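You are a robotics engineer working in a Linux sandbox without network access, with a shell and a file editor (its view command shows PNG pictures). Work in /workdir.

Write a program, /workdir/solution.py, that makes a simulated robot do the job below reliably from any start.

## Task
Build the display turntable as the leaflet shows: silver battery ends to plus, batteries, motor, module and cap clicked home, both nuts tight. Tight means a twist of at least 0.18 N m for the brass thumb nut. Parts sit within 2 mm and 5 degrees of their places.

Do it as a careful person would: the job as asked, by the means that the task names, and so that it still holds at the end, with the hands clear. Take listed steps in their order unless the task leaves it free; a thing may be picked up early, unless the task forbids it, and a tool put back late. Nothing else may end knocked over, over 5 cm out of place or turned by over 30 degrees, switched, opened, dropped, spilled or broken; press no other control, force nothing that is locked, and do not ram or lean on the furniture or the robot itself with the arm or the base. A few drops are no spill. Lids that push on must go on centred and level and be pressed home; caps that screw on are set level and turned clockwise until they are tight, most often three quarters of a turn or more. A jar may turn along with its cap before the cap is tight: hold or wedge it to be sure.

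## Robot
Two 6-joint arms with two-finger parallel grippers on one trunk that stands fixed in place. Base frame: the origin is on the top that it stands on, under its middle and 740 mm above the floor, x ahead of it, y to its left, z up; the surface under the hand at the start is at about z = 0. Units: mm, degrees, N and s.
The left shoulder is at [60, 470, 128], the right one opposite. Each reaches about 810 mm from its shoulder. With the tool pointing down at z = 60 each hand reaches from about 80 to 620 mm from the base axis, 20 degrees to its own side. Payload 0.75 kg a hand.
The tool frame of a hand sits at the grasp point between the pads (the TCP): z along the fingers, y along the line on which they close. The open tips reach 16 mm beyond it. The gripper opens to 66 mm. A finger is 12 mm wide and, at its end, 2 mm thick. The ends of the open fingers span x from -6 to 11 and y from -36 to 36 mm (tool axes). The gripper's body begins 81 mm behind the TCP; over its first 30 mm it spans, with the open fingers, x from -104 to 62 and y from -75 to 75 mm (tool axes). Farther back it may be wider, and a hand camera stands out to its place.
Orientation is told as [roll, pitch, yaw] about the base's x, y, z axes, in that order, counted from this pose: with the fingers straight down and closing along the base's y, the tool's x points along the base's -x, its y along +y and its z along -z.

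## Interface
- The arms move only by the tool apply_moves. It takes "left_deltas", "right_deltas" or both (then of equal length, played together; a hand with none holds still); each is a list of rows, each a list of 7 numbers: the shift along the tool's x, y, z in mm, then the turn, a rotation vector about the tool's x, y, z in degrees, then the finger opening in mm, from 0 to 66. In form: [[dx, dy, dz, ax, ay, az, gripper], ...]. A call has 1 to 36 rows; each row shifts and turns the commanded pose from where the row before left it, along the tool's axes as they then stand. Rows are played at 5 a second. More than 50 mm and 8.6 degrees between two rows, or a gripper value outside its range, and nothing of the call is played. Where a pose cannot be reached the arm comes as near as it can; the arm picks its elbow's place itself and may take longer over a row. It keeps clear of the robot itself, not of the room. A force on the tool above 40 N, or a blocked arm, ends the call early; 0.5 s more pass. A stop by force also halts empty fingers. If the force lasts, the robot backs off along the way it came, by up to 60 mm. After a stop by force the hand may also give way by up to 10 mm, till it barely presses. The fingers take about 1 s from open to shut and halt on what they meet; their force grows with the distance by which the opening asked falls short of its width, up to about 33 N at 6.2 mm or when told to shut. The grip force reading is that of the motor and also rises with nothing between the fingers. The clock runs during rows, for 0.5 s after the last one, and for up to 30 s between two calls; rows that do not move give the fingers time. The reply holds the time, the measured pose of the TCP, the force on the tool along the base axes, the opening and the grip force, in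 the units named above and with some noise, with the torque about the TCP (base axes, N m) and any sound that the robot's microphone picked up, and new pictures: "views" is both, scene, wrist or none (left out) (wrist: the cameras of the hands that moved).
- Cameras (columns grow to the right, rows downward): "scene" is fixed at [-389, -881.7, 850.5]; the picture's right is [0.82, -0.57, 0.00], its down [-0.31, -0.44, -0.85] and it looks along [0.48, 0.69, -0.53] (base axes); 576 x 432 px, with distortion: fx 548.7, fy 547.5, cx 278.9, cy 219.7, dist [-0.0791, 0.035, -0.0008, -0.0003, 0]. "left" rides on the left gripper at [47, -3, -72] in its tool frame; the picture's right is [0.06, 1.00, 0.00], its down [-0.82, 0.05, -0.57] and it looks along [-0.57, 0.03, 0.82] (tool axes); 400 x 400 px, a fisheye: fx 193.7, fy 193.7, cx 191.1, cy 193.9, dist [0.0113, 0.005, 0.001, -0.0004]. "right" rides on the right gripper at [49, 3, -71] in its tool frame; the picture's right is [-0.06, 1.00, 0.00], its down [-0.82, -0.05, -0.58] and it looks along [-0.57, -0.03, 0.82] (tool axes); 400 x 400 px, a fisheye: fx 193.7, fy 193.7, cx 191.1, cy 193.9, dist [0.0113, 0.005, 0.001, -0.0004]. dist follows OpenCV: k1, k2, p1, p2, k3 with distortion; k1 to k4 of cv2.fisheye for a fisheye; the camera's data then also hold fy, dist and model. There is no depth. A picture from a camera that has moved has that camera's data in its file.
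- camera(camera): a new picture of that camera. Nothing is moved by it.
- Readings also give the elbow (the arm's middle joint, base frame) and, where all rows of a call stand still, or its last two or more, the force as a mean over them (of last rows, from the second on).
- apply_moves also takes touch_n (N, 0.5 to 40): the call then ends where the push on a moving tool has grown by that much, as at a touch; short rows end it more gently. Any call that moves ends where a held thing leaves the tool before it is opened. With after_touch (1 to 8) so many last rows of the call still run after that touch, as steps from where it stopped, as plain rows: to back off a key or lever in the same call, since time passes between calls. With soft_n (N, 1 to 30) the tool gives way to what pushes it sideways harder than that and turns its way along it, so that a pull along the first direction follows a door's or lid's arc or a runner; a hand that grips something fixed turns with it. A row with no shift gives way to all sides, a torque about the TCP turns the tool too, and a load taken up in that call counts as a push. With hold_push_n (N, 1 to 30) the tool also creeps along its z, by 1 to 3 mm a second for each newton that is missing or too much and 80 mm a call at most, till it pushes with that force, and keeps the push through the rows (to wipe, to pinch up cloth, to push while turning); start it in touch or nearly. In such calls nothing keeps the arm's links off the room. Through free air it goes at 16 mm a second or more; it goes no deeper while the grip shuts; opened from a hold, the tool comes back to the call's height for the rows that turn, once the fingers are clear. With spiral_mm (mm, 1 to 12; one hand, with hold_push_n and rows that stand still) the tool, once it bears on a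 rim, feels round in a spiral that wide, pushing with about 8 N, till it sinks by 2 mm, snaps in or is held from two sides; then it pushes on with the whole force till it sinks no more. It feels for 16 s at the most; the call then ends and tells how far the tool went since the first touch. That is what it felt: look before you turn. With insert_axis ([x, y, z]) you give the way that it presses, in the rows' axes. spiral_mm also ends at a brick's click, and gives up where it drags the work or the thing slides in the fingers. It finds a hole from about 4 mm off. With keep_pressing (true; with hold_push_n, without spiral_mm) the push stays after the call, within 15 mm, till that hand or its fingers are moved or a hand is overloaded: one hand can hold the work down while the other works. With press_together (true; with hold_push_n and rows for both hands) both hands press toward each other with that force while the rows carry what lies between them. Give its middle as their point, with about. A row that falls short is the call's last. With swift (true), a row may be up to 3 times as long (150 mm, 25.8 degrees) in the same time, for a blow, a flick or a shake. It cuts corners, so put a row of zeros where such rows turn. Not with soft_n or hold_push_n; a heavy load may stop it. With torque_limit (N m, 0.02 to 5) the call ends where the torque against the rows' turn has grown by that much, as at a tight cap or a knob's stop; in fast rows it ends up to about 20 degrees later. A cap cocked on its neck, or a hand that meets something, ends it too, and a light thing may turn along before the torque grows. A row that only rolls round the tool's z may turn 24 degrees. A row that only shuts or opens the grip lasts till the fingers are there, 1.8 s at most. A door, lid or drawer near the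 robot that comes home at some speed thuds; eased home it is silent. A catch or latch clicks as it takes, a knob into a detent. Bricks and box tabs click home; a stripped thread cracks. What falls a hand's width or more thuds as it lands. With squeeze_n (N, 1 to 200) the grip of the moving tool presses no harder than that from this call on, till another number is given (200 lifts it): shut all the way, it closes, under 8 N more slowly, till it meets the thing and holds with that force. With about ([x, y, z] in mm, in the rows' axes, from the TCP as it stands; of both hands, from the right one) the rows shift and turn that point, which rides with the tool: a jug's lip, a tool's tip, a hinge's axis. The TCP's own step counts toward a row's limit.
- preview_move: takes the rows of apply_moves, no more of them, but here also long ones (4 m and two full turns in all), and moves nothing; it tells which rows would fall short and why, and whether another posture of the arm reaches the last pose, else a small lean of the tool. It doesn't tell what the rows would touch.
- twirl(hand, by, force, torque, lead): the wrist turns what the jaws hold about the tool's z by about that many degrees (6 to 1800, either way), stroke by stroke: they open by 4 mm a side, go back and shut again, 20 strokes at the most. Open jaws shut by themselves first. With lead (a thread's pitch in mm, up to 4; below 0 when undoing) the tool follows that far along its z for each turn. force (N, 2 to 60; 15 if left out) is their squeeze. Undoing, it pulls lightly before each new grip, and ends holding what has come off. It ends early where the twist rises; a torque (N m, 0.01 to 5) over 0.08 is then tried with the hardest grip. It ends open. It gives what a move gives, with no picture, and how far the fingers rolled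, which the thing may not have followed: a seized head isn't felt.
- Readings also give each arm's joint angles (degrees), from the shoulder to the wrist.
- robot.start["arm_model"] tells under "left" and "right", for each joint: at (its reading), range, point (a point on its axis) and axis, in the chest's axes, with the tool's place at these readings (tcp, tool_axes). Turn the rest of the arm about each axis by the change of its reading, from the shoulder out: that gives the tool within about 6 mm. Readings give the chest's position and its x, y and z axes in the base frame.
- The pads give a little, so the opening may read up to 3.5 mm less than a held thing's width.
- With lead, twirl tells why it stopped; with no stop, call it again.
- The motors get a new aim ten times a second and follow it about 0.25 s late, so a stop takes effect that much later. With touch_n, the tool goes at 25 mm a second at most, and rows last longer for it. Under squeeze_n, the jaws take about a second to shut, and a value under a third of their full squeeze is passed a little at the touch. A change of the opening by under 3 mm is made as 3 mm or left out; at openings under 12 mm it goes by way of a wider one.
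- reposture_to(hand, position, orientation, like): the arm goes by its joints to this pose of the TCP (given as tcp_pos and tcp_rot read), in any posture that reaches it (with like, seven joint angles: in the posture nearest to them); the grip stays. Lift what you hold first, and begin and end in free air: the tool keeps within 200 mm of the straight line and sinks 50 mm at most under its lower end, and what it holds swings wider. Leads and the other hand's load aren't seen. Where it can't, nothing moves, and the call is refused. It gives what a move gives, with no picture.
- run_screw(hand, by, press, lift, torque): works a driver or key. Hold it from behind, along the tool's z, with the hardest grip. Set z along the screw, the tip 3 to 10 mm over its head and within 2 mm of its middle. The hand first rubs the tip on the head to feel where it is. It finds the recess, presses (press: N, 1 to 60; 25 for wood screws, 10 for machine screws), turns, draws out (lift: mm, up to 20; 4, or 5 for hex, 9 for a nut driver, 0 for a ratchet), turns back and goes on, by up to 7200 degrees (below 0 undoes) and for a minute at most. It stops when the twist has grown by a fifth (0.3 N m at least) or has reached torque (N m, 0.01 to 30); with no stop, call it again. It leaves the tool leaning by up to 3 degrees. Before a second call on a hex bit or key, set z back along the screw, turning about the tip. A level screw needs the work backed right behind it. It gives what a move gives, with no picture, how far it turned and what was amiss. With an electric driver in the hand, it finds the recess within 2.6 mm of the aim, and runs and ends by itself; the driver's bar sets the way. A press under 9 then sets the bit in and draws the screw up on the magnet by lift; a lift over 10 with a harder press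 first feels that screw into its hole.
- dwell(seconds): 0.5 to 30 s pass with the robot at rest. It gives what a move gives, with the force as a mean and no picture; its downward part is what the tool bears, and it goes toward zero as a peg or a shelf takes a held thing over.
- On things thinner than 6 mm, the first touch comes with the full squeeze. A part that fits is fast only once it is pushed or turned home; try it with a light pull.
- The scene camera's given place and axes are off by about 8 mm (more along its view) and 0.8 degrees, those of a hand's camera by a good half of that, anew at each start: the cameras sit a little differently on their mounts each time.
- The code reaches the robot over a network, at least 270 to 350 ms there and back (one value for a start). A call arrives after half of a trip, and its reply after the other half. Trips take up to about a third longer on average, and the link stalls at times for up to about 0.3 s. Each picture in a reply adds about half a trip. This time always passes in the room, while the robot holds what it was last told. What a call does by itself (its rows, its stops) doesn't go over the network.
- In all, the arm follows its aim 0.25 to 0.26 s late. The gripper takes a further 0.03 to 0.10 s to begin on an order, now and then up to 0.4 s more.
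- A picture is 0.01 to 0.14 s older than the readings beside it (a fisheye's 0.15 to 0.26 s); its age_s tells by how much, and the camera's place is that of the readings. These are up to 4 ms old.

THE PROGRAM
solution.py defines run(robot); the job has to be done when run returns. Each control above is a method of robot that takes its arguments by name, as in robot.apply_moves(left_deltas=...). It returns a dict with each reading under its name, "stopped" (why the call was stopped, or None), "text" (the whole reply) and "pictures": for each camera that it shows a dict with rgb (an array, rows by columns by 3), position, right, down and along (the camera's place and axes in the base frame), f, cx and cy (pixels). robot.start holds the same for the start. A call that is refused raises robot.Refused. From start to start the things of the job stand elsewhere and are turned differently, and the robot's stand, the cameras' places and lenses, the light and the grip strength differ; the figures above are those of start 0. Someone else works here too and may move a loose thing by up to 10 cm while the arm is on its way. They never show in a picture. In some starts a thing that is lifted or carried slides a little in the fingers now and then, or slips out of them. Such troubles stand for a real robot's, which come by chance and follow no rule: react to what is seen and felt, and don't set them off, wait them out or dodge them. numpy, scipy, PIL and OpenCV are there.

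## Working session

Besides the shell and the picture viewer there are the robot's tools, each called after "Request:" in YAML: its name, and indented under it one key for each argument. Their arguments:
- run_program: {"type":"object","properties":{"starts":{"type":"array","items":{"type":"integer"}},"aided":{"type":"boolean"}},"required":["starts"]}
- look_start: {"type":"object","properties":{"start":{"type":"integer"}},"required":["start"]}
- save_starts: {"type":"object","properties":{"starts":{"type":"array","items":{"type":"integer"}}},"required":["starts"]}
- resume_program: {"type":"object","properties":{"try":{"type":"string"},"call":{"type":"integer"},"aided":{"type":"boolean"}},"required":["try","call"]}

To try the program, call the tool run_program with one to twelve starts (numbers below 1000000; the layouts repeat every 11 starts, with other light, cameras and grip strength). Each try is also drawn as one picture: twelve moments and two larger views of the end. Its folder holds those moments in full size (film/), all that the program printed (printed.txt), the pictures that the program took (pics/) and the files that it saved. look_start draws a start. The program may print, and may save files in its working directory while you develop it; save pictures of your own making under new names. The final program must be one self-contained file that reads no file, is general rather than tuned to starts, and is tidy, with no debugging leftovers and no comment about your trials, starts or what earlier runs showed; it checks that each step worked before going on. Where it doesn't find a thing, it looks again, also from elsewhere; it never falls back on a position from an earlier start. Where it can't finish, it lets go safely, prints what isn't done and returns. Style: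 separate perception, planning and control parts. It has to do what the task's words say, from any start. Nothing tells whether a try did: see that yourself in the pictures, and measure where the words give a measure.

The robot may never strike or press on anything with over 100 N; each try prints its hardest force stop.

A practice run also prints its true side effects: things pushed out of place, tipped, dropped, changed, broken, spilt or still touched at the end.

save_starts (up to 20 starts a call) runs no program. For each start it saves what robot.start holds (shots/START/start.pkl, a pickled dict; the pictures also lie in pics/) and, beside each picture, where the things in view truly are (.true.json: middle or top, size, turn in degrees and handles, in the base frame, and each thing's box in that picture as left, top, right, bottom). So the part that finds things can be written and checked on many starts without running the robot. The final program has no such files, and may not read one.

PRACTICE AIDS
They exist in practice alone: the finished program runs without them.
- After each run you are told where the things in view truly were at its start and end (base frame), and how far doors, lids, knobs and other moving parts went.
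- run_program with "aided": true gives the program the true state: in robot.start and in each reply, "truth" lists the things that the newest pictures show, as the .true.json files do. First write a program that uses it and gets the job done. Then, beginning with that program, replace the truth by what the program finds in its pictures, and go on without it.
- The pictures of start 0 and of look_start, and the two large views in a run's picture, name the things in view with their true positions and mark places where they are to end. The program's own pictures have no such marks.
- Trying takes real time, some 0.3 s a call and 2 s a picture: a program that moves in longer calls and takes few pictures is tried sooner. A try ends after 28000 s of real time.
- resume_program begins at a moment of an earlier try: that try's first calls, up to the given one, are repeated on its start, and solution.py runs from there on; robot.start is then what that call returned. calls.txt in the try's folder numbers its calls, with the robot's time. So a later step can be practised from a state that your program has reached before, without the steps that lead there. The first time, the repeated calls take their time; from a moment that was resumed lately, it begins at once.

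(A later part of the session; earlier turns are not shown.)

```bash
    def adopt(self, values):
        self.values = values
        self.zeros = values[:6]
        self.mount = self.given_mount @ nudge(values[6:12])
        self.chassis = shift(values[12], values[13], 0) @ spin(values[14])

    def hand(self, joints):
        return self.chain.forward(joints + self.zeros)

    @staticmethod
    def _whitener(fit, noise):
        """Weights for a fit's six-vector, given noise that the picture knows nothing of."""
        cover = np.linalg.inv(fit.information + 1e-6 * np.eye(6)) + np.diag(np.square(noise))
        return np.linalg.cholesky(np.linalg.inv(cover)).T

    def add_chassis(self, picture, fit):
        if not self.chassis_views:
            self.adopt(np.r_[self.values[:12], fit.pose[:2, 3], heading(fit.pose[:3, 0])])
        self.chassis_views.append((picture.joints, inverse(picture.camera) @ fit.pose,
                                   self._whitener(fit, [0.2] * 3 + [0.06] * 3)))

    def add_fingers(self, picture, fit):
        self.finger_views.append((inverse(picture.camera) @ fit.pose,
                                  self._whitener(fit, [0.3] * 3 + [0.3] * 3)))

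    def solve(self):
        def residuals(values):
            self.adopt(values)
            parts = [values / self.SPREAD]
            for joints, seen, weights in self.chassis_views:
                parts.append(weights @ gap(self.hand(joints) @ self.mount @ seen, self.chassis))
            for seen, weights in self.finger_views:
                parts.append(weights @ gap(self.mount @ seen, np.eye(4)))
            return np.concatenate(parts)

        self.adopt(least_squares(residuals, self.values, loss="soft_l1", f_scale=2.0,
                                 x_scale=np.minimum(self.SPREAD, 5), max_nfev=12).x)


def find_fingers(picture):
    """Where the fingers truly are before the camera, or None."""
    starts = [picture.hand @ shift(x, y, 0) for x in (0, 4, -4) for y in (0, 4, -4)]
    fits = [fit_shape(picture.fingers, picture.hand, [picture], (5, 5, 5, 0.5, 0.5, 0.5),
                      (6, 4, 3, 2, 1.4, 1), start=start) for start in starts]
    best = max(fits, key=lambda fit: fit.score)
    return best if best.score > 0.5 else None
EOF
cat > src/40_control.py <<'EOF'
# =====================================================================================
# Control
# =====================================================================================

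JOINTS = [0, 1, 3, 4, 5, 6]


class Chain:
    """An arm's kinematics."""

    def __init__(self, start, side):
        model = start["arm_model"][side]
        chest = np.array(start["chest position"], float)
        self.rest = np.array(model["at"], float)[JOINTS]
        self.limits = np.array(model["range"], float)[JOINTS]
        self.points = np.array(model["point"], float)[JOINTS] + chest
        self.axes = unit(np.array(model["axis"], float)[JOINTS])
        self.tool = pose(Rotation.from_matrix(np.array(model["tool_axes"]).T).as_matrix(),
                         np.array(model["tcp"]) + chest)
        self.shoulder = self.points[1]
        self.wrist = carry(inverse(self.tool), self.points[4])
        self.span = length(self.points[2] - self.shoulder) + length(self.points[4] - self.points[2])

    def links(self, joints):
        """The joints' axes and points, and the tool's pose."""
        rotation, offset = np.eye(3), np.zeros(3)
        axes, points = np.empty((6, 3)), np.empty((6, 3))
        for k in range(6):
            axes[k], points[k] = rotation @ self.axes[k], rotation @ self.points[k] + offset
            rotation = rotation @ turn(self.axes[k] * (joints[k] - self.rest[k]))
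            offset = points[k] - rotation @ self.points[k]
        return axes, points, pose(rotation, offset) @ self.tool

    def forward(self, joints):
        return self.links(joints)[2]

    def jacobian(self, joints, point=(0, 0, 0)):
        """Shift of a point of the tool, and the tool's turn, per degree of each joint."""
        axes, points, tool = self.links(joints)
        return np.vstack([np.cross(axes, carry(tool, point) - points).T * RAD, axes.T]), tool

    def stretch(self, frame):
        """The share of its full length that the arm needs for that pose."""
        return length(carry(frame, self.wrist) - self.shoulder) / self.span

    def inverse(self, frame, seed=None):
        """Joint angles for a pose, or None if it is out of reach."""
        if self.stretch(frame) > 0.998:
            return None
        joints = self._seed(frame) if seed is None else np.array(seed, float)
        for _ in range(25):
            jacobian, tool = self.jacobian(joints)
            error = np.r_[frame[:3, 3] - tool[:3, 3], turn_of(frame[:3, :3] @ tool[:3, :3].T)]
            if abs(error).max() < 2e-3:
                joints[5] = wrap(joints[5]) if seed is None else joints[5]
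                return joints
            step = np.linalg.lstsq(jacobian, error, rcond=None)[0]
            joints = joints + step * min(1.0, 25 / abs(step).max())
        return None

    def _seed(self, frame):
        bearing = heading(carry(frame, self.wrist) - self.shoulder)
        joints = np.array([bearing * self.axes[0, 2], 15.0, 85.0, 0.0, 80.0, 0.0])
        axes, _, tool = self.links(joints)
        level = turn_between(frame[:3, 2], tool[:3, 2]) @ frame[:3, 0]
        joints[5] = np.arctan2(np.cross(tool[:3, 0], level) @ axes[5], tool[:3, 0] @ level) / RAD
        return joints


class Arm:
    """One arm with its hand. Poses are true ones, as far as the calibration knows them."""

    STIFFNESS = np.array([43.0, 265.0, 227.0, 10.4, 37.0, 10.4]) * RAD  # N m per degree
    DEAD_BAND = np.array([0.3, 1.1, 0.7, 0.2, 0.35, 0.55])              # degrees, from end to end

    def __init__(self, robot, side):
        self.robot, self.side = robot, side
        self.chain = Chain(robot.start, side)
        self.joints = np.array(robot.start[side + "_joint angles"], float)[JOINTS]
        self.heard = ""
        self._read(robot.start)
        self.aim = self.joints.copy()
        self.band = np.array([-self.DEAD_BAND, self.DEAD_BAND]) / 2
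        self.opening = float(np.clip(self.width, 0, 66))
        mount = inverse(self.chain.forward(self.joints)) @ camera_pose(robot.start["pictures"][side])
        self.calibration = Calibration(self.chain, mount)

    # ---- state

    @property
    def hand(self):
        return self.calibration.hand(self.joints)

    def _read(self, reply):
        side = self.side
        rotation = Rotation.from_euler("xyz", reply[side + "_tcp_rot"], degrees=True).as_matrix()
        coarse = np.array(reply[side + "_joint angles"], float)[JOINTS]
        fine = self.chain.inverse(pose(rotation @ POINTING_DOWN, reply[side + "_tcp_pos"]), coarse)
        self.joints = coarse if fine is None else fine
        self.width = reply[side + "_gripper_width"]
        self.squeeze = reply[side + "_grasp_force"]
        self.force = np.array(reply.get(side + "_mean force") or reply[side + "_force"], float)
        self.reply = reply

    def solve(self, frame, seed=None):
        """The readings at which the hand truly is at that pose, or None if out of reach."""
        joints = self.chain.inverse(frame, None if seed is None else seed + self.calibration.zeros)
        if joints is None:
            return None
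        joints = joints - self.calibration.zeros
        low, high = self.chain.limits.T
        return joints if ((joints > low + 3) & (joints < high - 3)).all() else None

    # ---- calls to the robot

    def play(self, aims, opening=None, still=1, look=False, **options):
        """Sends the motors' aim through these joint angles; returns a picture if asked to."""
        self.opening = self.opening if opening is None else float(np.clip(opening, 0, 66))
        before, rows, reached = self.joints, [], []
        here, frame = self.aim, self.chain.forward(self.aim)
        for aim in aims:
            step = gap(frame, self.chain.forward(aim))
            count = int(max(length(step[:3]) / 44, length(step[3:]) / 7.8)) + 1
            for joints in np.linspace(here, aim, count + 1)[1:]:
                following = self.chain.forward(joints)
                rows.append([*map(float, gap(frame, following)), self.opening])
                reached.append(joints)
                frame = following
            here = aim
        rows += [[0.0] * 6 + [self.opening]] * still
        reached += [here] * still
        for first in range(0, len(rows), 36):
            views = "wrist" if look and first + 36 >= len(rows) else "none"
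            self.take(self.robot.apply_moves(
                **{self.side + "_deltas": rows[first:first + 36]}, views=views, **options))
            self.aim = reached[:first + 36][-1]
            if self.reply["stopped"] or "short" in self.reply["text"]:
                self.forget_aim()
                return self.look() if look else None
        self._learn_band(self.joints - before)
        if look:
            shot = self.reply["pictures"][self.side]
            return Picture(shot, self.joints, self.width, self.calibration)
        return None

    def take(self, reply):
        self._read(reply)
        self.heard += " ".join(line for line in reply["text"].splitlines() if "sound" in line)

    def forget_aim(self):
        """After a stop, or a move of the robot's own, the aim is where the arm is."""
        self.aim = self.joints.copy()
        self.band = np.array([-self.DEAD_BAND, self.DEAD_BAND]) / 2

    def look(self):
        return self.play([], still=2, look=True)

    def _learn_band(self, motion):
        """A joint that has just moved shows one end of its dead band."""
        lead = self.aim - self.joints
        for k in np.flatnonzero(abs(motion) > 0.15):
            far = lead[k] - np.sign(motion[k]) * 0.8 * self.DEAD_BAND[k]
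            self.band[:, k] = sorted((lead[k], far))

    # ---- free moves

    def route(self, goal, stride):
        """Joint angles along a smooth way round the shoulder to a pose."""
        start, end = self.aim, self.solve(goal)
        if end is None:
            raise OutOfReach(f"the {self.side} arm cannot reach {goal[:3, 3].round()}")
        ends = [self.calibration.hand(joints)[:3, 3] - self.chain.shoulder for joints in (start, end)]
        polar = np.array([(length(v[:2]), heading(v) * RAD, v[2]) for v in ends])
        count = int(max(length(ends[1] - ends[0]) / stride, abs(end - start)[5] / 7)) + 1
        way = []
        for even in np.arange(1, count + 1) / count:
            share = even - 0.6 * np.sin(2 * np.pi * even) / (2 * np.pi) * (count > 3)
            radius, bearing, height = polar[0] + share * (polar[1] - polar[0])
            blend = start + share * (end - start)
            position = self.chain.shoulder + (radius * np.cos(bearing), radius * np.sin(bearing), height)
            joints = self.solve(pose(self.calibration.hand(blend)[:3, :3], position), blend)
            way.append(blend if joints is None else joints)
        return way

    def go(self, goal, opening=None, look=False, stride=28.0):
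        return self.play(self.route(goal, stride), opening, 3 if look else 1, look)

    # ---- fine moves

    def step(self, motion, look=False):
        """Turns the joints by small angles, crossing their dead bands where need be."""
        lead = self.aim - self.joints
        slack = np.where(motion > 0, np.maximum(self.band[1] - lead, 0),
                         np.minimum(self.band[0] - lead, 0))
        aim = self.aim + motion + slack * np.clip(abs(motion) / (0.25 * self.DEAD_BAND), 0, 1)
        return self.play([aim], still=2 if look else 1, look=look)

    def steer(self, goal, point, ahead, by_wrist, look=False):
        """One step toward a pose along its `ahead` vector, bringing a point of the tool into line.

        The wrist's joints move more finely than the arm's, so the last corrections are theirs.
        """
        jacobian, hand = self.chain.jacobian(self.joints + self.calibration.zeros, point)
        axis = unit(ahead) if length(ahead) > 0 else Z
        aside = carry(goal, point) - carry(hand, point)
        aside -= axis * (aside @ axis)
        twist = turn_of(goal[:3, :3] @ hand[:3, :3].T)
        if not by_wrist:
            return self.step(np.linalg.solve(jacobian, np.r_[ahead + aside, twist]), look)
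        motion = np.linalg.solve(jacobian, np.r_[ahead, 0, 0, 0])
        flat = np.eye(3) - np.outer(axis, axis)
        wrist = np.vstack([flat @ jacobian[:3, 3:], axis @ jacobian[3:, 3:]])
        motion[3:] += 0.8 * np.linalg.lstsq(wrist, np.r_[aside, twist @ axis], rcond=None)[0]
        return self.step(motion, look)
EOF
cat > src/00_head.py <<'EOF'
"""Builds the display turntable."""

import itertools
from dataclasses import dataclass, field
from functools import cached_property

import cv2
import numpy as np
from scipy.optimize import least_squares
from scipy.spatial.transform import Rotation


class Trouble(Exception):
    """A step did not work out."""


class OutOfReach(Trouble):
    """An arm cannot take a pose."""
EOF
cat > build.py <<'EOF'
"""build.py [dev_main.py]: concatenates src/*.py into solution.py (with a dev main appended) and dev/lib.py"""
import glob,sys
text='\n\n'.join(open(f).read() for f in sorted(glob.glob('/workdir/src/*.py')))
open('/workdir/dev/lib.py','w').write(text)
if len(sys.argv)>1: text+='\n\nimport sys; sys.path.insert(0,"/workdir/dev")\n'+open(sys.argv[1]).read()
open('/workdir/solution.py','w').write(text)
EOF
python3 build.py; cat > dev/tools.py <<'EOF'
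from lib import *
import lib, rec, pickle, time
np.set_printoptions(precision=2,suppress=True,linewidth=200)
class Fake:
    def __init__(s,start): s.start=start
def pictures_of(log):
    """arms, [(side, Picture, entry)]"""
    arms={s:Arm(Fake(log[0]['reply']),s) for s in('left','right')};out=[]
    for e in log:
        r=e['reply']
        if not r or 'left_tcp_pos' not in r: continue
        for s,c in r['pictures'].items():
            if s in arms:
                a=arms[s];a._read(r);out.append((s,Picture(c,a.joints,a.width,a.calibration),e))
    return arms,out
def draw(p,items,k=3,crop=True,size=None,pad=25):
    im=cv2.resize(p.rgb,None,fx=k,fy=k,interpolation=cv2.INTER_CUBIC);U=[]
    for it,col in zip(items,[(255,0,255),(0,255,0),(0,255,255),(255,255,0)]*9):
        sh,fr=it[:2];c=visible_contour(sh,fr,p,it[2] if len(it)>2 else ());uv=p.project(carry(fr,c[0]));U.append(uv)
        for a in uv: cv2.circle(im,tuple(((a+.5)*k-.5).round().astype(int)),1 if k>4 else 0,col,-1)
    if crop and len(U[0]):
        m=(U[0].min(0)+U[0].max(0))/2*k;h=int((np.ptp(U[0],axis=0).max()/2+pad)*k)
        im=cv2.getRectSubPix(im,(2*h,2*h),(float(round(m[0]))+.5,float(round(m[1]))+.5))
    return cv2.resize(im,(size,size),interpolation=cv2.INTER_AREA) if size else im
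def sheet(ims,cols,path='/workdir/pics/a.png'):
    ims=list(ims)
    while len(ims)%cols: ims.append(ims[0]*0)
    cv2.imwrite(path,np.vstack([np.hstack(ims[i:i+cols]) for i in range(0,len(ims),cols)])[:,:,::-1])
def label(im,t):
    im=np.ascontiguousarray(im);cv2.putText(im,t,(2,13),0,.45,(0,0,0),3);cv2.putText(im,t,(2,13),0,.45,(255,255,255),1);return im
EOF
cat > dev/t10.py <<'EOF'
from tools import *
log=rec.read('006');arms,P=pictures_of(log)
for side in('left','right'):
    c=arms[side].calibration;ps=[p for s,p,e in P if s==side]
    t=time.time();f=find_fingers(ps[0]);print('fingers',f.score,gap(ps[0].hand,f.pose),time.time()-t)
    c.add_fingers(ps[0],f);c.solve()
    for p in ps[1:12]:
        p.locate(c);t=time.time()
        f=search_chassis(p,chassis_guesses(p) if not c.chassis_views else [c.chassis])
        if not f: print('fail');continue
        g=gap(c.chassis,f.pose);t1=time.time()-t
        c.add_chassis(p,f);c.solve();print(round(f.score,2),f.points,g,c.values,round(t1,2),round(time.time()-t,2))
for s in range(20):
    st=pickle.load(open(f'../shots/{s}/start.pkl','rb'));arms,P=pictures_of([dict(reply=st)])
    for side,p,e in P:
        f=find_fingers(p);c=search_chassis(p,chassis_guesses(p))
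        print(s,side,f and (round(f.score,2),gap(p.hand,f.pose)),c and (round(c.score,2),c.points,c.pose[:3,3].round(0),round(heading(c.pose[:3,0]))))
EOF
cd dev; python3 t10.py
```

```text
fingers 0.7564145498193481 [ 1.82 -0.58 -0.63 -0.06  0.08  0.22] 0.22946405410766602
0.59 547 [313.06 -37.62   4.89   0.98   0.5    2.58] [  0.     0.34   0.37   0.05  -1.76  -0.2    0.52   1.11   1.59  -0.02  -0.01  -0.14 316.44 -43.66   2.58] 2.01 2.05
fail
0.6 281 [ 4.15  0.61  2.45 -0.62 -0.91 -0.54] [ -0.05   0.4    0.34   0.5   -1.49  -2.44   0.56   0.74   1.31  -0.06   0.07  -0.04 314.34 -42.39   0.29] 0.27 0.31
0.54 491 [ 0.89  0.41  1.12  0.07  0.14 -0.02] [  0.     0.63  -0.05   0.62  -1.01  -2.88   0.62   0.52   1.27  -0.06  -0.11  -0.18 313.07 -42.51  -0.21] 0.32 0.37
0.59 313 [ 0.37  0.97 -0.32 -0.06  0.15 -0.18] [  0.     0.58   0.04   0.63  -0.99  -2.71   0.59   0.72   1.23  -0.1   -0.15  -0.2  313.28 -41.99  -0.06] 0.23 0.31
0.65 416 [ 0.38  2.27 -0.07  0.55  0.28  0.11] [  0.     0.83  -0.49   0.8   -0.7   -3.02   0.43   0.42   1.85  -0.36  -0.11  -0.2  313.69 -42.69  -0.29] 0.09 0.18
0.55 427 [-1.09 -0.05 -0.33  0.58  0.01 -0.11] [  0.     0.66  -0.37   0.72  -0.64  -2.96   0.62   0.02   2.43  -0.32  -0.13  -0.2  313.52 -41.89  -0.28] 0.39 0.46
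0.6 312 [ 0.4   0.45  0.62  0.31 -0.09  0.03] [  0.     0.65  -0.35   0.73  -0.68  -2.98   0.62  -0.04   2.57  -0.31  -0.1   -0.18 313.59 -41.94  -0.29] 0.28 0.38
0.55 477 [ 0.83 -0.98  0.57  0.07  0.09 -0.16] [  0.     0.89  -0.65   0.77  -0.59  -3.04   0.71   0.4    2.16  -0.38  -0.14  -0.18 314.01 -42.6   -0.37] 0.36 0.46
0.64 451 [ 0.12  0.27  0.41  0.25  0.11 -0.16] [  0.     0.93  -0.69   0.78  -0.63  -3.06   0.55   0.38   2.16  -0.39  -0.1   -0.18 314.23 -42.94  -0.39] 0.08 0.16
0.56 494 [ 0.39 -0.18 -0.27  0.17  0.02  0.08] [  0.     0.98  -0.82   0.79  -0.58  -3.04   0.6    0.33   2.3   -0.39  -0.09  -0.17 314.39 -43.24  -0.37] 0.44 0.61
fingers 0.7975357681826731 [-2.36 -0.6   2.82 -0.22 -0.07  0.21] 0.2158210277557373
0.64 503 [304.36 -27.59  10.18   3.31   0.95   1.74] [  0.24   0.52   0.58  -1.72   0.05   1.07   0.8    0.1   -4.79  -0.14  -0.15  -0.24 309.63 -36.08   0.89] 0.45 0.49
fail
0.65 545 [-0.26  1.73  3.84  1.84 -0.13 -0.47] [  0.3    0.64   0.62  -2.63   1.18   1.75   0.32  -0.2   -3.51   0.13   0.02  -0.12 309.47 -43.93   0.11] 0.08 0.14
0.64 467 [ 0.18 -0.4  -0.25  0.06  0.09  0.09] [  0.     0.41   1.    -2.78   1.08   1.69  -0.08  -0.12  -3.59   0.1    0.18  -0.13 311.77 -46.83   0.01] 0.06 0.1
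0.67 470 [-0.39 -0.4  -0.17 -0.03 -0.03 -0.07] [  0.     0.6    0.65  -2.78   1.27   1.71  -0.16  -0.2   -3.48   0.1    0.2   -0.12 312.03 -46.34  -0.04] 0.06 0.11
0.67 429 [ 0.09 -0.03 -0.38 -0.16 -0.03  0.  ] [  0.     0.54   0.72  -2.77   1.23   1.68  -0.17  -0.13  -3.39   0.12   0.2   -0.12 311.91 -46.4   -0.  ] 0.09 0.14
0.65 556 [-0.19 -0.58  0.63 -0.2  -0.02  0.13] [  0.     0.67   0.55  -2.71   1.3    1.85  -0.26  -0.06  -3.43   0.12   0.19  -0.14 312.03 -45.92  -0.15] 0.1 0.2
0.65 369 [-0.03 -0.79  0.11 -0.3  -0.01  0.24] [  0.     0.87   0.19  -2.64   1.44   2.08  -0.15  -0.11  -3.4    0.13   0.14  -0.15 312.33 -44.94  -0.38] 0.09 0.17
0.64 531 [ 0.63 -0.63  0.15 -0.11 -0.06 -0.02] [  0.     0.77   0.31  -2.62   1.44   2.15  -0.18  -0.3   -3.17   0.14   0.15  -0.14 312.13 -45.33  -0.46] 0.09 0.19
0.67 345 [-0.14 -0.64  0.3   0.03 -0.05  0.11] [  0.     0.86   0.17  -2.6    1.5    2.2   -0.09  -0.34  -3.29   0.13   0.13  -0.15 312.13 -45.04  -0.51] 0.06 0.15
0.64 381 [-0.32  0.28  0.07 -0.01  0.07  0.29] [  0.     0.84   0.18  -2.59   1.53   2.17  -0.03  -0.46  -3.15   0.11   0.12  -0.15 312.01 -45.14  -0.47] 0.07 0.15
0 right (0.67, array([ 8.12, -3.28,  0.89,  0.14,  0.  , -0.13])) (0.56, 507, array([302.,  95.,   6.]), -2)
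0 left (0.76, array([-0.53,  0.09, -2.62,  0.31, -0.02, -0.25])) (0.59, 559, array([321., 103.,  12.]), 3)
1 right (0.73, array([ 4.97,  1.54,  0.35,  0.04,  0.03, -0.02])) None
1 left (0.76, array([-0.26,  5.49, -5.46, -0.06,  0.03, -0.03])) (0.61, 565, array([357.,  97.,  11.]), -2)
2 right (0.8, array([-3.78,  1.13,  3.96,  0.24, -0.12, -0.35])) None
2 left (0.76, array([ 4.13, -0.6 , -6.91,  0.05,  0.19, -0.06])) (0.57, 520, array([360.,   4.,  17.]), 1)
3 right (0.8, array([-2.36, -0.6 ,  2.82, -0.22, -0.07,  0.21])) (0.61, 489, array([307., -27.,  23.]), 2)
3 left (0.76, array([ 1.82, -0.58, -0.63, -0.06,  0.08,  0.22])) (0.55, 585, array([316., -36.,   6.]), 3)
4 right (0.78, array([ 0.62,  3.37, -2.89, -0.18,  0.16,  0.22])) (0.61, 509, array([307.,  72.,  24.]), -2)
4 left (0.77, array([ 0.07, -2.81, -2.71,  0.09,  0.04, -0.04])) (0.61, 581, array([299.,  61.,  16.]), -1)
5 right (0.77, array([-0.85,  3.03,  0.75,  0.07, -0.12,  0.03])) (0.55, 476, array([362.,   2.,   3.]), 2)
5 left (0.8, array([ 0.9 , -2.41,  5.6 , -0.05, -0.05,  0.39])) (0.52, 518, array([369.,  20.,  -0.]), 0)
6 right (0.79, array([-0.8 , -0.46,  2.94,  0.39,  0.14, -0.31])) (0.59, 583, array([303., -46.,   5.]), 0)
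6 left (0.8, array([ 3.  , -0.63, -0.15,  0.44,  0.14, -0.24])) None
7 right (0.78, array([-2.21,  2.03,  6.18,  0.22,  0.03, -0.06])) (0.57, 455, array([376.,  90., -12.]), -1)
7 left (0.77, array([-2.81,  1.72,  2.78, -0.03,  0.05,  0.28])) (0.59, 539, array([370., 112.,   8.]), 0)
8 right (0.8, array([ 0.11,  0.07,  7.61, -0.06, -0.13, -0.07])) (0.57, 446, array([384., 112.,   1.]), -3)
8 left (0.78, array([ 3.84,  2.48, -7.02,  0.01, -0.18,  0.26])) (0.65, 566, array([355.,  99.,  20.]), -3)
9 right (0.8, array([ 2.14,  1.58, -0.11, -0.17, -0.03,  0.09])) (0.61, 479, array([366., 102.,   3.]), -1)
9 left (0.75, array([-11.13,  -1.82,  12.25,  -0.19,  -0.48,   0.39])) (0.5, 578, array([352., 107.,  -3.]), 1)
10 right (0.74, array([-4.22, -0.21, 10.29,  0.11, -0.  , -0.11])) (0.65, 475, array([304., -61., -14.]), 3)
10 left (0.82, array([-4.37,  0.9 , -0.24, -0.08, -0.01,  0.16])) None
11 right (0.68, array([ 0.08,  0.13,  1.3 ,  0.04,  0.02, -0.21])) (0.56, 512, array([310., 100.,   7.]), -2)
11 left (0.76, array([ 0.32,  6.2 ,  5.79,  0.23, -0.07,  0.06])) (0.65, 587, array([323., 113.,   4.]), 3)
12 right (0.78, array([-4.01, -0.89,  6.56, -0.12,  0.14,  0.09])) None
12 left (0.78, array([-1.99,  0.85,  5.41,  0.36, -0.26, -0.11])) (0.6, 519, array([359.,  89.,   4.]), -2)
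13 right (0.74, array([ 2.88,  0.47, -6.41, -0.34, -0.12,  0.34])) (0.57, 385, array([379.,  -7.,   9.]), -2)
13 left (0.72, array([-3.96, -1.78,  2.73,  0.13, -0.17,  0.18])) (0.54, 511, array([372.,   2.,   6.]), 1)
14 right (0.75, array([ 1.19, -2.48, -6.27, -0.02,  0.05,  0.2 ])) (0.6, 515, array([299., -26.,  29.]), 2)
14 left (0.77, array([-2.16,  2.97, -5.5 ,  0.24,  0.02, -0.01])) (0.62, 535, array([320., -31.,  12.]), 3)
15 right (0.79, array([11.72, -1.38, -2.46,  0.23, -0.04, -0.48])) (0.66, 253, array([301.,  64.,  25.]), -1)
15 left (0.78, array([-2.57, -0.58, -2.16, -0.05,  0.01,  0.3 ])) (0.63, 574, array([299.,  61.,  15.]), 0)
16 right (0.79, array([-0.73,  1.9 ,  5.02, -0.15,  0.02,  0.08])) (0.62, 449, array([359.,   2.,  -2.]), 2)
16 left (0.76, array([ 0.8 ,  1.3 , -9.67,  0.2 , -0.14,  0.05])) None
17 right (0.79, array([-3.96, -1.93,  5.23,  0.04, -0.04, -0.1 ])) (0.59, 586, array([310., -45.,   6.]), 0)
17 left (0.77, array([ 4.46, -4.58, -1.11,  0.2 , -0.13, -0.07])) (0.64, 576, array([300., -32.,  12.]), 2)
18 right (0.78, array([-3.83, -0.9 ,  5.71,  0.14,  0.22, -0.26])) (0.56, 482, array([374.,  90.,  -8.]), 0)
18 left (0.79, array([-3.19, -0.78, -1.  ,  0.3 , -0.19, -0.06])) (0.61, 522, array([374., 108.,  12.]), 1)
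19 right (0.79, array([-8.13, -0.82,  8.17,  0.05, -0.08, -0.35])) (0.62, 448, array([396., 108.,   1.]), -2)
19 left (0.81, array([-0.32, -2.71, -1.37, -0.05, -0.09,  0.16])) (0.62, 497, array([360.,  89.,  12.]), -3)
```

```bash
cd /workdir && ls -la . src dev runs && cat build.py
```

```text
.:
total 76
drwxr-xr-x  8 agent agent  4096 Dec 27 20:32 .
drwxr-xr-x 22 root  root   4096 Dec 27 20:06 ..
-rw-r--r--  1 agent agent   402 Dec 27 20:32 build.py
drwxr-xr-x  3 agent agent  4096 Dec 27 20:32 dev
drwxr-xr-x  2 agent agent  4096 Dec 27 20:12 pics
drwxr-xr-x  9 agent agent  4096 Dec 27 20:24 runs
drwxr-xr-x 22 agent agent  4096 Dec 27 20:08 shots
-rw-r--r--  1 agent agent 36061 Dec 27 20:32 solution.py
drwxr-xr-x  2 agent agent  4096 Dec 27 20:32 src
drwxr-xr-x  3 agent agent  4096 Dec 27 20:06 start0

dev:
total 148
drwxr-xr-x 3 agent agent  4096 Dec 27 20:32 .
drwxr-xr-x 8 agent agent  4096 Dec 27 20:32 ..
-rw-r--r-- 1 agent agent 11322 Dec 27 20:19 Ts.pkl
-rw-r--r-- 1 agent agent 14161 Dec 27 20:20 Ts2.pkl
drwxr-xr-x 2 agent agent  4096 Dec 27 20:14 __pycache__
-rw-r--r-- 1 agent agent  1623 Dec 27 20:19 ba.py
-rw-r--r-- 1 agent agent  1719 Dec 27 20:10 cam.py
-rw-r--r-- 1 agent agent  2380 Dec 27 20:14 kin.py
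-rw-r--r-- 1 agent agent 36061 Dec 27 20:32 lib.py
-rw-r--r-- 1 agent agent   938 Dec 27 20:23 plot.py
-rw-r--r-- 1 agent agent   846 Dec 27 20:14 rec.py
-rw-r--r-- 1 agent agent   913 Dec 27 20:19 t1.py
-rw-r--r-- 1 agent agent   997 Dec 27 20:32 t10.py
-rw-r--r-- 1 agent agent  1042 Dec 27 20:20 t2.py
-rw-r--r-- 1 agent agent  1212 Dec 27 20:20 t3.py
-rw-r--r-- 1 agent agent  1989 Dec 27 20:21 t4.py
-rw-r--r-- 1 agent agent  2226 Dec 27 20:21 t5.py
-rw-r--r-- 1 agent agent  1292 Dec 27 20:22 t6.py
-rw-r--r-- 1 agent agent   662 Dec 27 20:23 t7.py
-rw-r--r-- 1 agent agent  3773 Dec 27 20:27 t8.py
-rw-r--r-- 1 agent agent  3800 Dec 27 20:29 t9.py
-rw-r--r-- 1 agent agent  1642 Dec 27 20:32 tools.py
-rw-r--r-- 1 agent agent  6192 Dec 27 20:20 v0.py

runs:
total 36
drwxr-xr-x 9 agent agent 4096 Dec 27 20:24 .
drwxr-xr-x 8 agent agent 4096 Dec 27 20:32 ..
drwxr-xr-x 3 agent agent 4096 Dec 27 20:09 002_start1
drwxr-xr-x 4 agent agent 4096 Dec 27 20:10 003_start0
drwxr-xr-x 4 agent agent 4096 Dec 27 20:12 004_start0
drwxr-xr-x 4 agent agent 4096 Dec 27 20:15 005_start0
drwxr-xr-x 4 agent agent 4096 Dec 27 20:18 006_start3
drwxr-xr-x 4 agent agent 4096 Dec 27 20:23 007_start0
drwxr-xr-x 4 agent agent 4096 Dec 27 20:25 008_start3

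src:
total 56
drwxr-xr-x 2 agent agent  4096 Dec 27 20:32 .
drwxr-xr-x 8 agent agent  4096 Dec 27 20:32 ..
-rw-r--r-- 1 agent agent   379 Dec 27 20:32 00_head.py
-rw-r--r-- 1 agent agent 11386 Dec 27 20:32 10_geometry.py
-rw-r--r-- 1 agent agent  1205 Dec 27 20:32 20_kit.py
-rw-r--r-- 1 agent agent 12658 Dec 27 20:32 30_perception.py
-rw-r--r-- 1 agent agent 10425 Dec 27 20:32 40_control.py
"""build.py [dev_main.py]: concatenates src/*.py into solution.py (with a dev main appended) and dev/lib.py"""
import glob,sys
text='\n\n'.join(open(f).read() for f in sorted(glob.glob('/workdir/src/*.py')))
open('/workdir/dev/lib.py','w').write(text)
if len(sys.argv)>1: text+='\n\nimport sys; sys.path.insert(0,"/workdir/dev")\n'+open(sys.argv[1]).read()
open('/workdir/solution.py','w').write(text)
```

```bash
cd /workdir && cat src/00_head.py src/10_geometry.py src/20_kit.py
```

```text
"""Builds the display turntable."""

import itertools
from dataclasses import dataclass, field
from functools import cached_property

import cv2
import numpy as np
from scipy.optimize import least_squares
from scipy.spatial.transform import Rotation


class Trouble(Exception):
    """A step did not work out."""


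class OutOfReach(Trouble):
    """An arm cannot take a pose."""
# =====================================================================================
# Geometry (mm, degrees; a pose is a 4 x 4 matrix)
# =====================================================================================

X, Y, Z = np.eye(3)
RAD = np.pi / 180
POINTING_DOWN = np.diag([-1.0, 1.0, -1.0])


def unit(v):
    v = np.asarray(v, float)
    return v / (np.linalg.norm(v, axis=-1, keepdims=True) + 1e-12)


def length(v):
    return float(np.linalg.norm(v))


def wrap(angle, period=360.0):
    return (angle + period / 2) % period - period / 2


def turn(vector):
    """Rotation matrix of a rotation vector."""
    return cv2.Rodrigues(np.asarray(vector, float) * RAD)[0]


def turn_of(matrix):
    """Rotation vector of a rotation matrix."""
    return Rotation.from_matrix(matrix).as_rotvec(degrees=True)


def turn_between(a, b):
    """The smallest rotation that takes direction a to direction b."""
    axis = np.cross(a, b)
    if length(axis) < 1e-9:
        axis = np.cross(a, X if abs(unit(a)[0]) < 0.9 else Y)
    return turn(unit(axis) * angle_between(a, b))


def angle_between(a, b):
    return float(np.arctan2(length(np.cross(a, b)), np.dot(a, b)) / RAD)


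def heading(v):
    return float(np.arctan2(v[1], v[0]) / RAD)


def pose(rotation=np.eye(3), position=(0, 0, 0)):
    matrix = np.eye(4)
    matrix[:3, :3], matrix[:3, 3] = rotation, position
    return matrix


def shift(x, y, z):
    return pose(position=(x, y, z))


def spin(angle):
    return pose(turn(Z * angle))


def moved(frame, vector):
    return pose(frame[:3, :3], frame[:3, 3] + vector)


def inverse(frame):
    return pose(frame[:3, :3].T, -frame[:3, :3].T @ frame[:3, 3])


def carry(frame, points):
    return np.asarray(points, float) @ frame[:3, :3].T + frame[:3, 3]


def nudge(step):
    """Pose of a six-vector: a shift, then a rotation vector."""
    return pose(turn(step[3:]), step[:3])


def gap(a, b):
    """The six-vector that leads from pose a to pose b, in a's axes."""
    relative = inverse(a) @ b
    return np.r_[relative[:3, 3], turn_of(relative[:3, :3])]


def tilt_of(frame):
    return angle_between(frame[:3, 2], Z)


def circle(count):
    angles = np.arange(count) * 2 * np.pi / count
    return np.c_[np.cos(angles), np.sin(angles), np.zeros(count)]


class Solid:
    """An upright rod, a box or a ball.

    `edges` names the edges that show well in pictures: t(op), s(ide), b(ottom); with o only
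    those that lie on the outline. A solid without height is a mark on a face.
    """

    def __init__(self, kind, x, y, low, high, size, edges, paint):
        self.kind, self.edges, self.paint = kind, edges, paint
        self.centre = np.array([x, y, (low + high) / 2], float)
        self.half = np.array([size[0] / 2, size[1] / 2, max((high - low) / 2, 0.01)])
        self.is_mark = high == low

    def rims(self, spacing):
        """Points on the sharp edges: rows of (point, tangent, one face normal, the other)."""
        rows = []
        if self.kind == "rod":
            out = circle(int(np.clip(2 * np.pi * self.half[0] / spacing, 12, 90)))
            for letter, up in (("t", Z), ("b", -Z)):
                if letter in self.edges:
                    rows += [(self.centre + self.half * (n + up), np.cross(Z, n), up, n)
                             for n in out]
        elif self.kind == "box":
            for along, across, up in ((X, Y, Z), (Y, X, Z), (Z, X, Y)):
                reach = self.half @ along
                count = int(np.clip(2 * reach / spacing, 2, 45))
                places = np.linspace(-1, 1, count) * max(reach - 1.2, reach / 2)
                for a, b in itertools.product((1, -1), repeat=2):
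                    if ("s" if along is Z else "t" if b > 0 else "b") in self.edges:
                        start = self.centre + self.half * (a * across + b * up)
                        rows += [(start + s * along, along, b * up, a * across) for s in places]
        return np.array(rows).reshape(-1, 4, 3)

    def flanks(self, eye, spacing):
        """Points where the rounded surface turns away from the eye, in the same form."""
        to_eye, radius = eye - self.centre, self.half[0]
        if self.kind == "ball":
            sine = min(radius / length(to_eye), 0.99)
            ring = circle(32) @ turn_between(Z, to_eye).T
            out = ring * np.sqrt(1 - sine ** 2) + unit(to_eye) * sine
            return np.stack([self.centre + radius * out, np.cross(unit(to_eye), ring), out, out], 1)
        distance = length(to_eye[:2])
        if self.kind != "rod" or "s" not in self.edges or distance < 1.5 * radius:
            return np.zeros((0, 4, 3))
        count = max(2, int(2 * self.half[2] / spacing))
        heights = np.linspace(-1, 1, count)[:, None] * (self.half[2] - 0.8) * Z
        angles = heading(to_eye) * RAD + np.array([1, -1]) * np.arccos(radius / distance)
        out = np.repeat(np.c_[np.cos(angles), np.sin(angles), [0, 0]], count, axis=0)
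        points = self.centre + radius * out + np.tile(heights, (2, 1))
        return np.stack([points, np.broadcast_to(Z, out.shape), out, out], 1)


def rod(diameter, low, high, at=(0, 0), edges="tsb", paint=None):
    return Solid("rod", *at, low, high, (diameter, diameter), edges, paint)


def box(size, low, high, at=(0, 0), edges="tsb", paint=None):
    return Solid("box", *at, low, high, size, edges, paint)


class Shape:
    """A rigid set of solids."""

    def __init__(self, solids, spacing=1.5):
        self.solids, self.spacing = solids, spacing
        rims = [solid.rims(spacing) for solid in solids]
        self.rims = np.concatenate(rims)
        self.rim_owner = np.repeat(np.arange(len(solids)), [len(r) for r in rims])
        self.is_mark = np.array([s.is_mark for s in solids])
        self.outline_only = np.array(["o" in s.edges for s in solids])
        self.bodies = np.flatnonzero(~self.is_mark)
        self.centres = np.array([s.centre for s in solids])[self.bodies, None]
        self.halves = np.array([s.half for s in solids])[self.bodies, None]
        self.round_axes = np.array([[s.kind != "box", s.kind != "box", s.kind == "ball"]
                                    for s in solids])[self.bodies, None]

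    def contour(self, eye):
        """Edge points seen from the eye: points, tangents, outward directions, solids."""
        front = np.einsum("nfk,nk->nf", self.rims[:, 2:], eye - self.rims[:, 0]) > 0
        seen = np.where(self.outline_only[self.rim_owner], front[:, 0] ^ front[:, 1],
                        front[:, 0] | (front[:, 1] & ~self.is_mark[self.rim_owner]))
        flanks = [solid.flanks(eye, self.spacing) for solid in self.solids]
        rows = np.concatenate([self.rims[seen]] + flanks)
        owner = np.r_[self.rim_owner[seen],
                      np.repeat(np.arange(len(flanks)), [len(f) for f in flanks])]
        entry = self.entries(eye, rows[:, 0], 0.3)
        entry[self.bodies[:, None] == owner] = np.inf
        free = entry.min(0) > 1 - 2.0 / np.linalg.norm(rows[:, 0] - eye, axis=1)
        rows, owner = rows[free], owner[free]
        outward = rows[:, 3] + rows[:, 2] * ~self.is_mark[owner, None]
        return rows[:, 0], rows[:, 1], outward, owner

    def entries(self, eye, points, margin=0.0):
        """For each body, the share of the way from the eye to each point where it is met."""
        half = self.halves + margin
        start, way = (eye - self.centres) / half, (points - eye) / half
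        way = np.where(abs(way) < 1e-9, 1e-9, way)
        one, other = (-1 - start) / way, (1 - start) / way
        enter, leave = np.minimum(one, other).max(-1), np.maximum(one, other).min(-1)
        start, way = start * self.round_axes, way * self.round_axes
        a, b = (way * way).sum(-1) + 1e-12, (way * start).sum(-1)
        root = np.sqrt(np.maximum(b * b - a * ((start * start).sum(-1) - 1), 0))
        enter, leave = np.maximum(enter, (-b - root) / a), np.minimum(leave, (root - b) / a)
        return np.where((leave > enter) & (leave > 0), enter, np.inf)

    def hides(self, eye, points, margin):
        entry = self.entries(eye, points, margin).min(0)
        return entry < 1 - 2.0 * margin / np.linalg.norm(points - eye, axis=1)

    def distance(self, points):
        """Signed distance of each point from the shape."""
        offset = abs(points - self.centres)
        radial = np.linalg.norm(offset * self.round_axes, axis=-1, keepdims=True)
        excess = np.where(self.round_axes, [0, -1e3, -1e3] + radial, offset) - self.halves
        outside = np.linalg.norm(np.maximum(excess, 0), axis=-1)
        return (outside + np.minimum(excess.max(-1), 0)).min(0)


class Fingers:
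    """The two wedge-shaped fingers, in the tool's frame."""

    # Cross-sections: z, least and greatest x, and inner and outer y beyond half the opening.
    SECTIONS = np.array([[16.0, -1.6, 8.6, -0.1, 1.5],
                         [-24.0, -16.7, 16.2, 4.2, 19.5],
                         [-48.0, -23.0, 29.0, 3.5, 27.0],
                         [-70.0, -24.0, 29.0, 3.0, 29.0]])
    TIP_Z, TIP_X = 16.0, 3.5

    def __init__(self, opening):
        self.opening = opening

    def section(self, z):
        table = self.SECTIONS[::-1]
        low_x, high_x, inner, outer = (np.interp(z, table[:, 0], table[:, k]) for k in range(1, 5))
        return low_x, high_x, inner + self.opening / 2, outer + self.opening / 2

    def hides(self, eye, points, margin):
        z = np.r_[np.arange(16.0 + margin / 2, -24, -1.5), np.arange(-24.0, -70, -1.5)][:, None]
        low_x, high_x, inner, outer = self.section(z)
        way = points - eye
        share = (z - eye[2]) / np.where(abs(way[:, 2]) < 1e-6, 1e-6, way[:, 2])
        x, y = eye[0] + share * way[:, 0], abs(eye[1] + share * way[:, 1])
        grow = margin * np.clip(share, 0.4, 1)
        inside = (x > low_x - grow) & (x < high_x + grow) & (y > inner - grow) & (y < outer + grow)
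        return (inside & (share > 0) & (share < 1)).any(0)

    def contour(self, eye):
        """The outline of the fingers' ends, in the form that Shape.contour gives."""
        rows = []
        for side in (1, -1):
            corners = np.array([(x, side * y, z) for z in self.SECTIONS[:2, 0]
                                for x in self.section(z)[:2] for y in self.section(z)[2:]])
            seen = corners - eye
            hull = cv2.convexHull(np.float32(seen[:, :2] / seen[:, 2:]), returnPoints=False).ravel()
            for a, b in zip(hull, np.roll(hull, 1)):
                edge = corners[b] - corners[a]
                if min(a, b) < 4 and length(edge) > 5:
                    shares = np.linspace(0.1, 0.9 if length(edge) < 20 else 0.8, 14)
                    points = corners[a] + (shares if a < 4 else 1 - shares)[:, None] * edge
                    rows += [(p, unit(edge), p - corners.mean(0)) for p in points]
        rows = np.array(rows)
        return rows[:, 0], rows[:, 1], rows[:, 2], np.zeros(len(rows), int)

    def surface(self):
        """Points on the fingers, for clearance checks."""
        points = []
        for z in np.r_[np.arange(16.0, -10, -4), np.arange(-12.0, -71, -6)]:
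            low_x, high_x, inner, outer = self.section(z)
            points += [(x, side * y, z) for side in (1, -1) for y in (inner, outer)
                       for x in np.linspace(low_x, high_x, 3 if z > 0 else 6)]
        return np.array(points)
# =====================================================================================
# The kit: its parts, and their places as the leaflet shows them
# =====================================================================================

BOARD_TOP = 10.0
BOARD_SIZE = np.array([300.0, 800.0])
DECK = 16.0
POST_TOP = 64.5
SHAFTS = {"white": (-27.9, -39.5, 35.7), "yellow": (-0.9, -53.7, 40.4),
          "blue": (17.75, -29.6, 45.6), "red": (0.0, 0.0, 50.6)}


def chassis_shape():
    solids = [box((148.7, 188.3), 10, 14.3, edges="tsbo"),
              box((23.0, 36.4), 16.4, 16.4, (53.0, 19.5), "t"),
              rod(8.9, 16.4, 16.4, (53.1, 11.4), "t")]
    for x in (17.6, -19.7):
        solids += [box((8.6, 8.6), 16.8, 16.8, (x, 26.0), "t"),
                   box((22, 60), DECK, 30, (x, 61), "")]
    for x, y, top in SHAFTS.values():
        solids += [rod(8.6, DECK, top, (x, y)), rod(3, top, top + 15, (x, y), "")]
    for x, y in itertools.product((57, -57), (76.8, -76.8)):
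        solids.append(rod(11.5, DECK, POST_TOP, (x, y), "ts"))
        if x * y < 0:
            solids.append(rod(6, POST_TOP, 83, (x, y), ""))
    return Shape(solids, spacing=2.5)


CHASSIS = chassis_shape()
```

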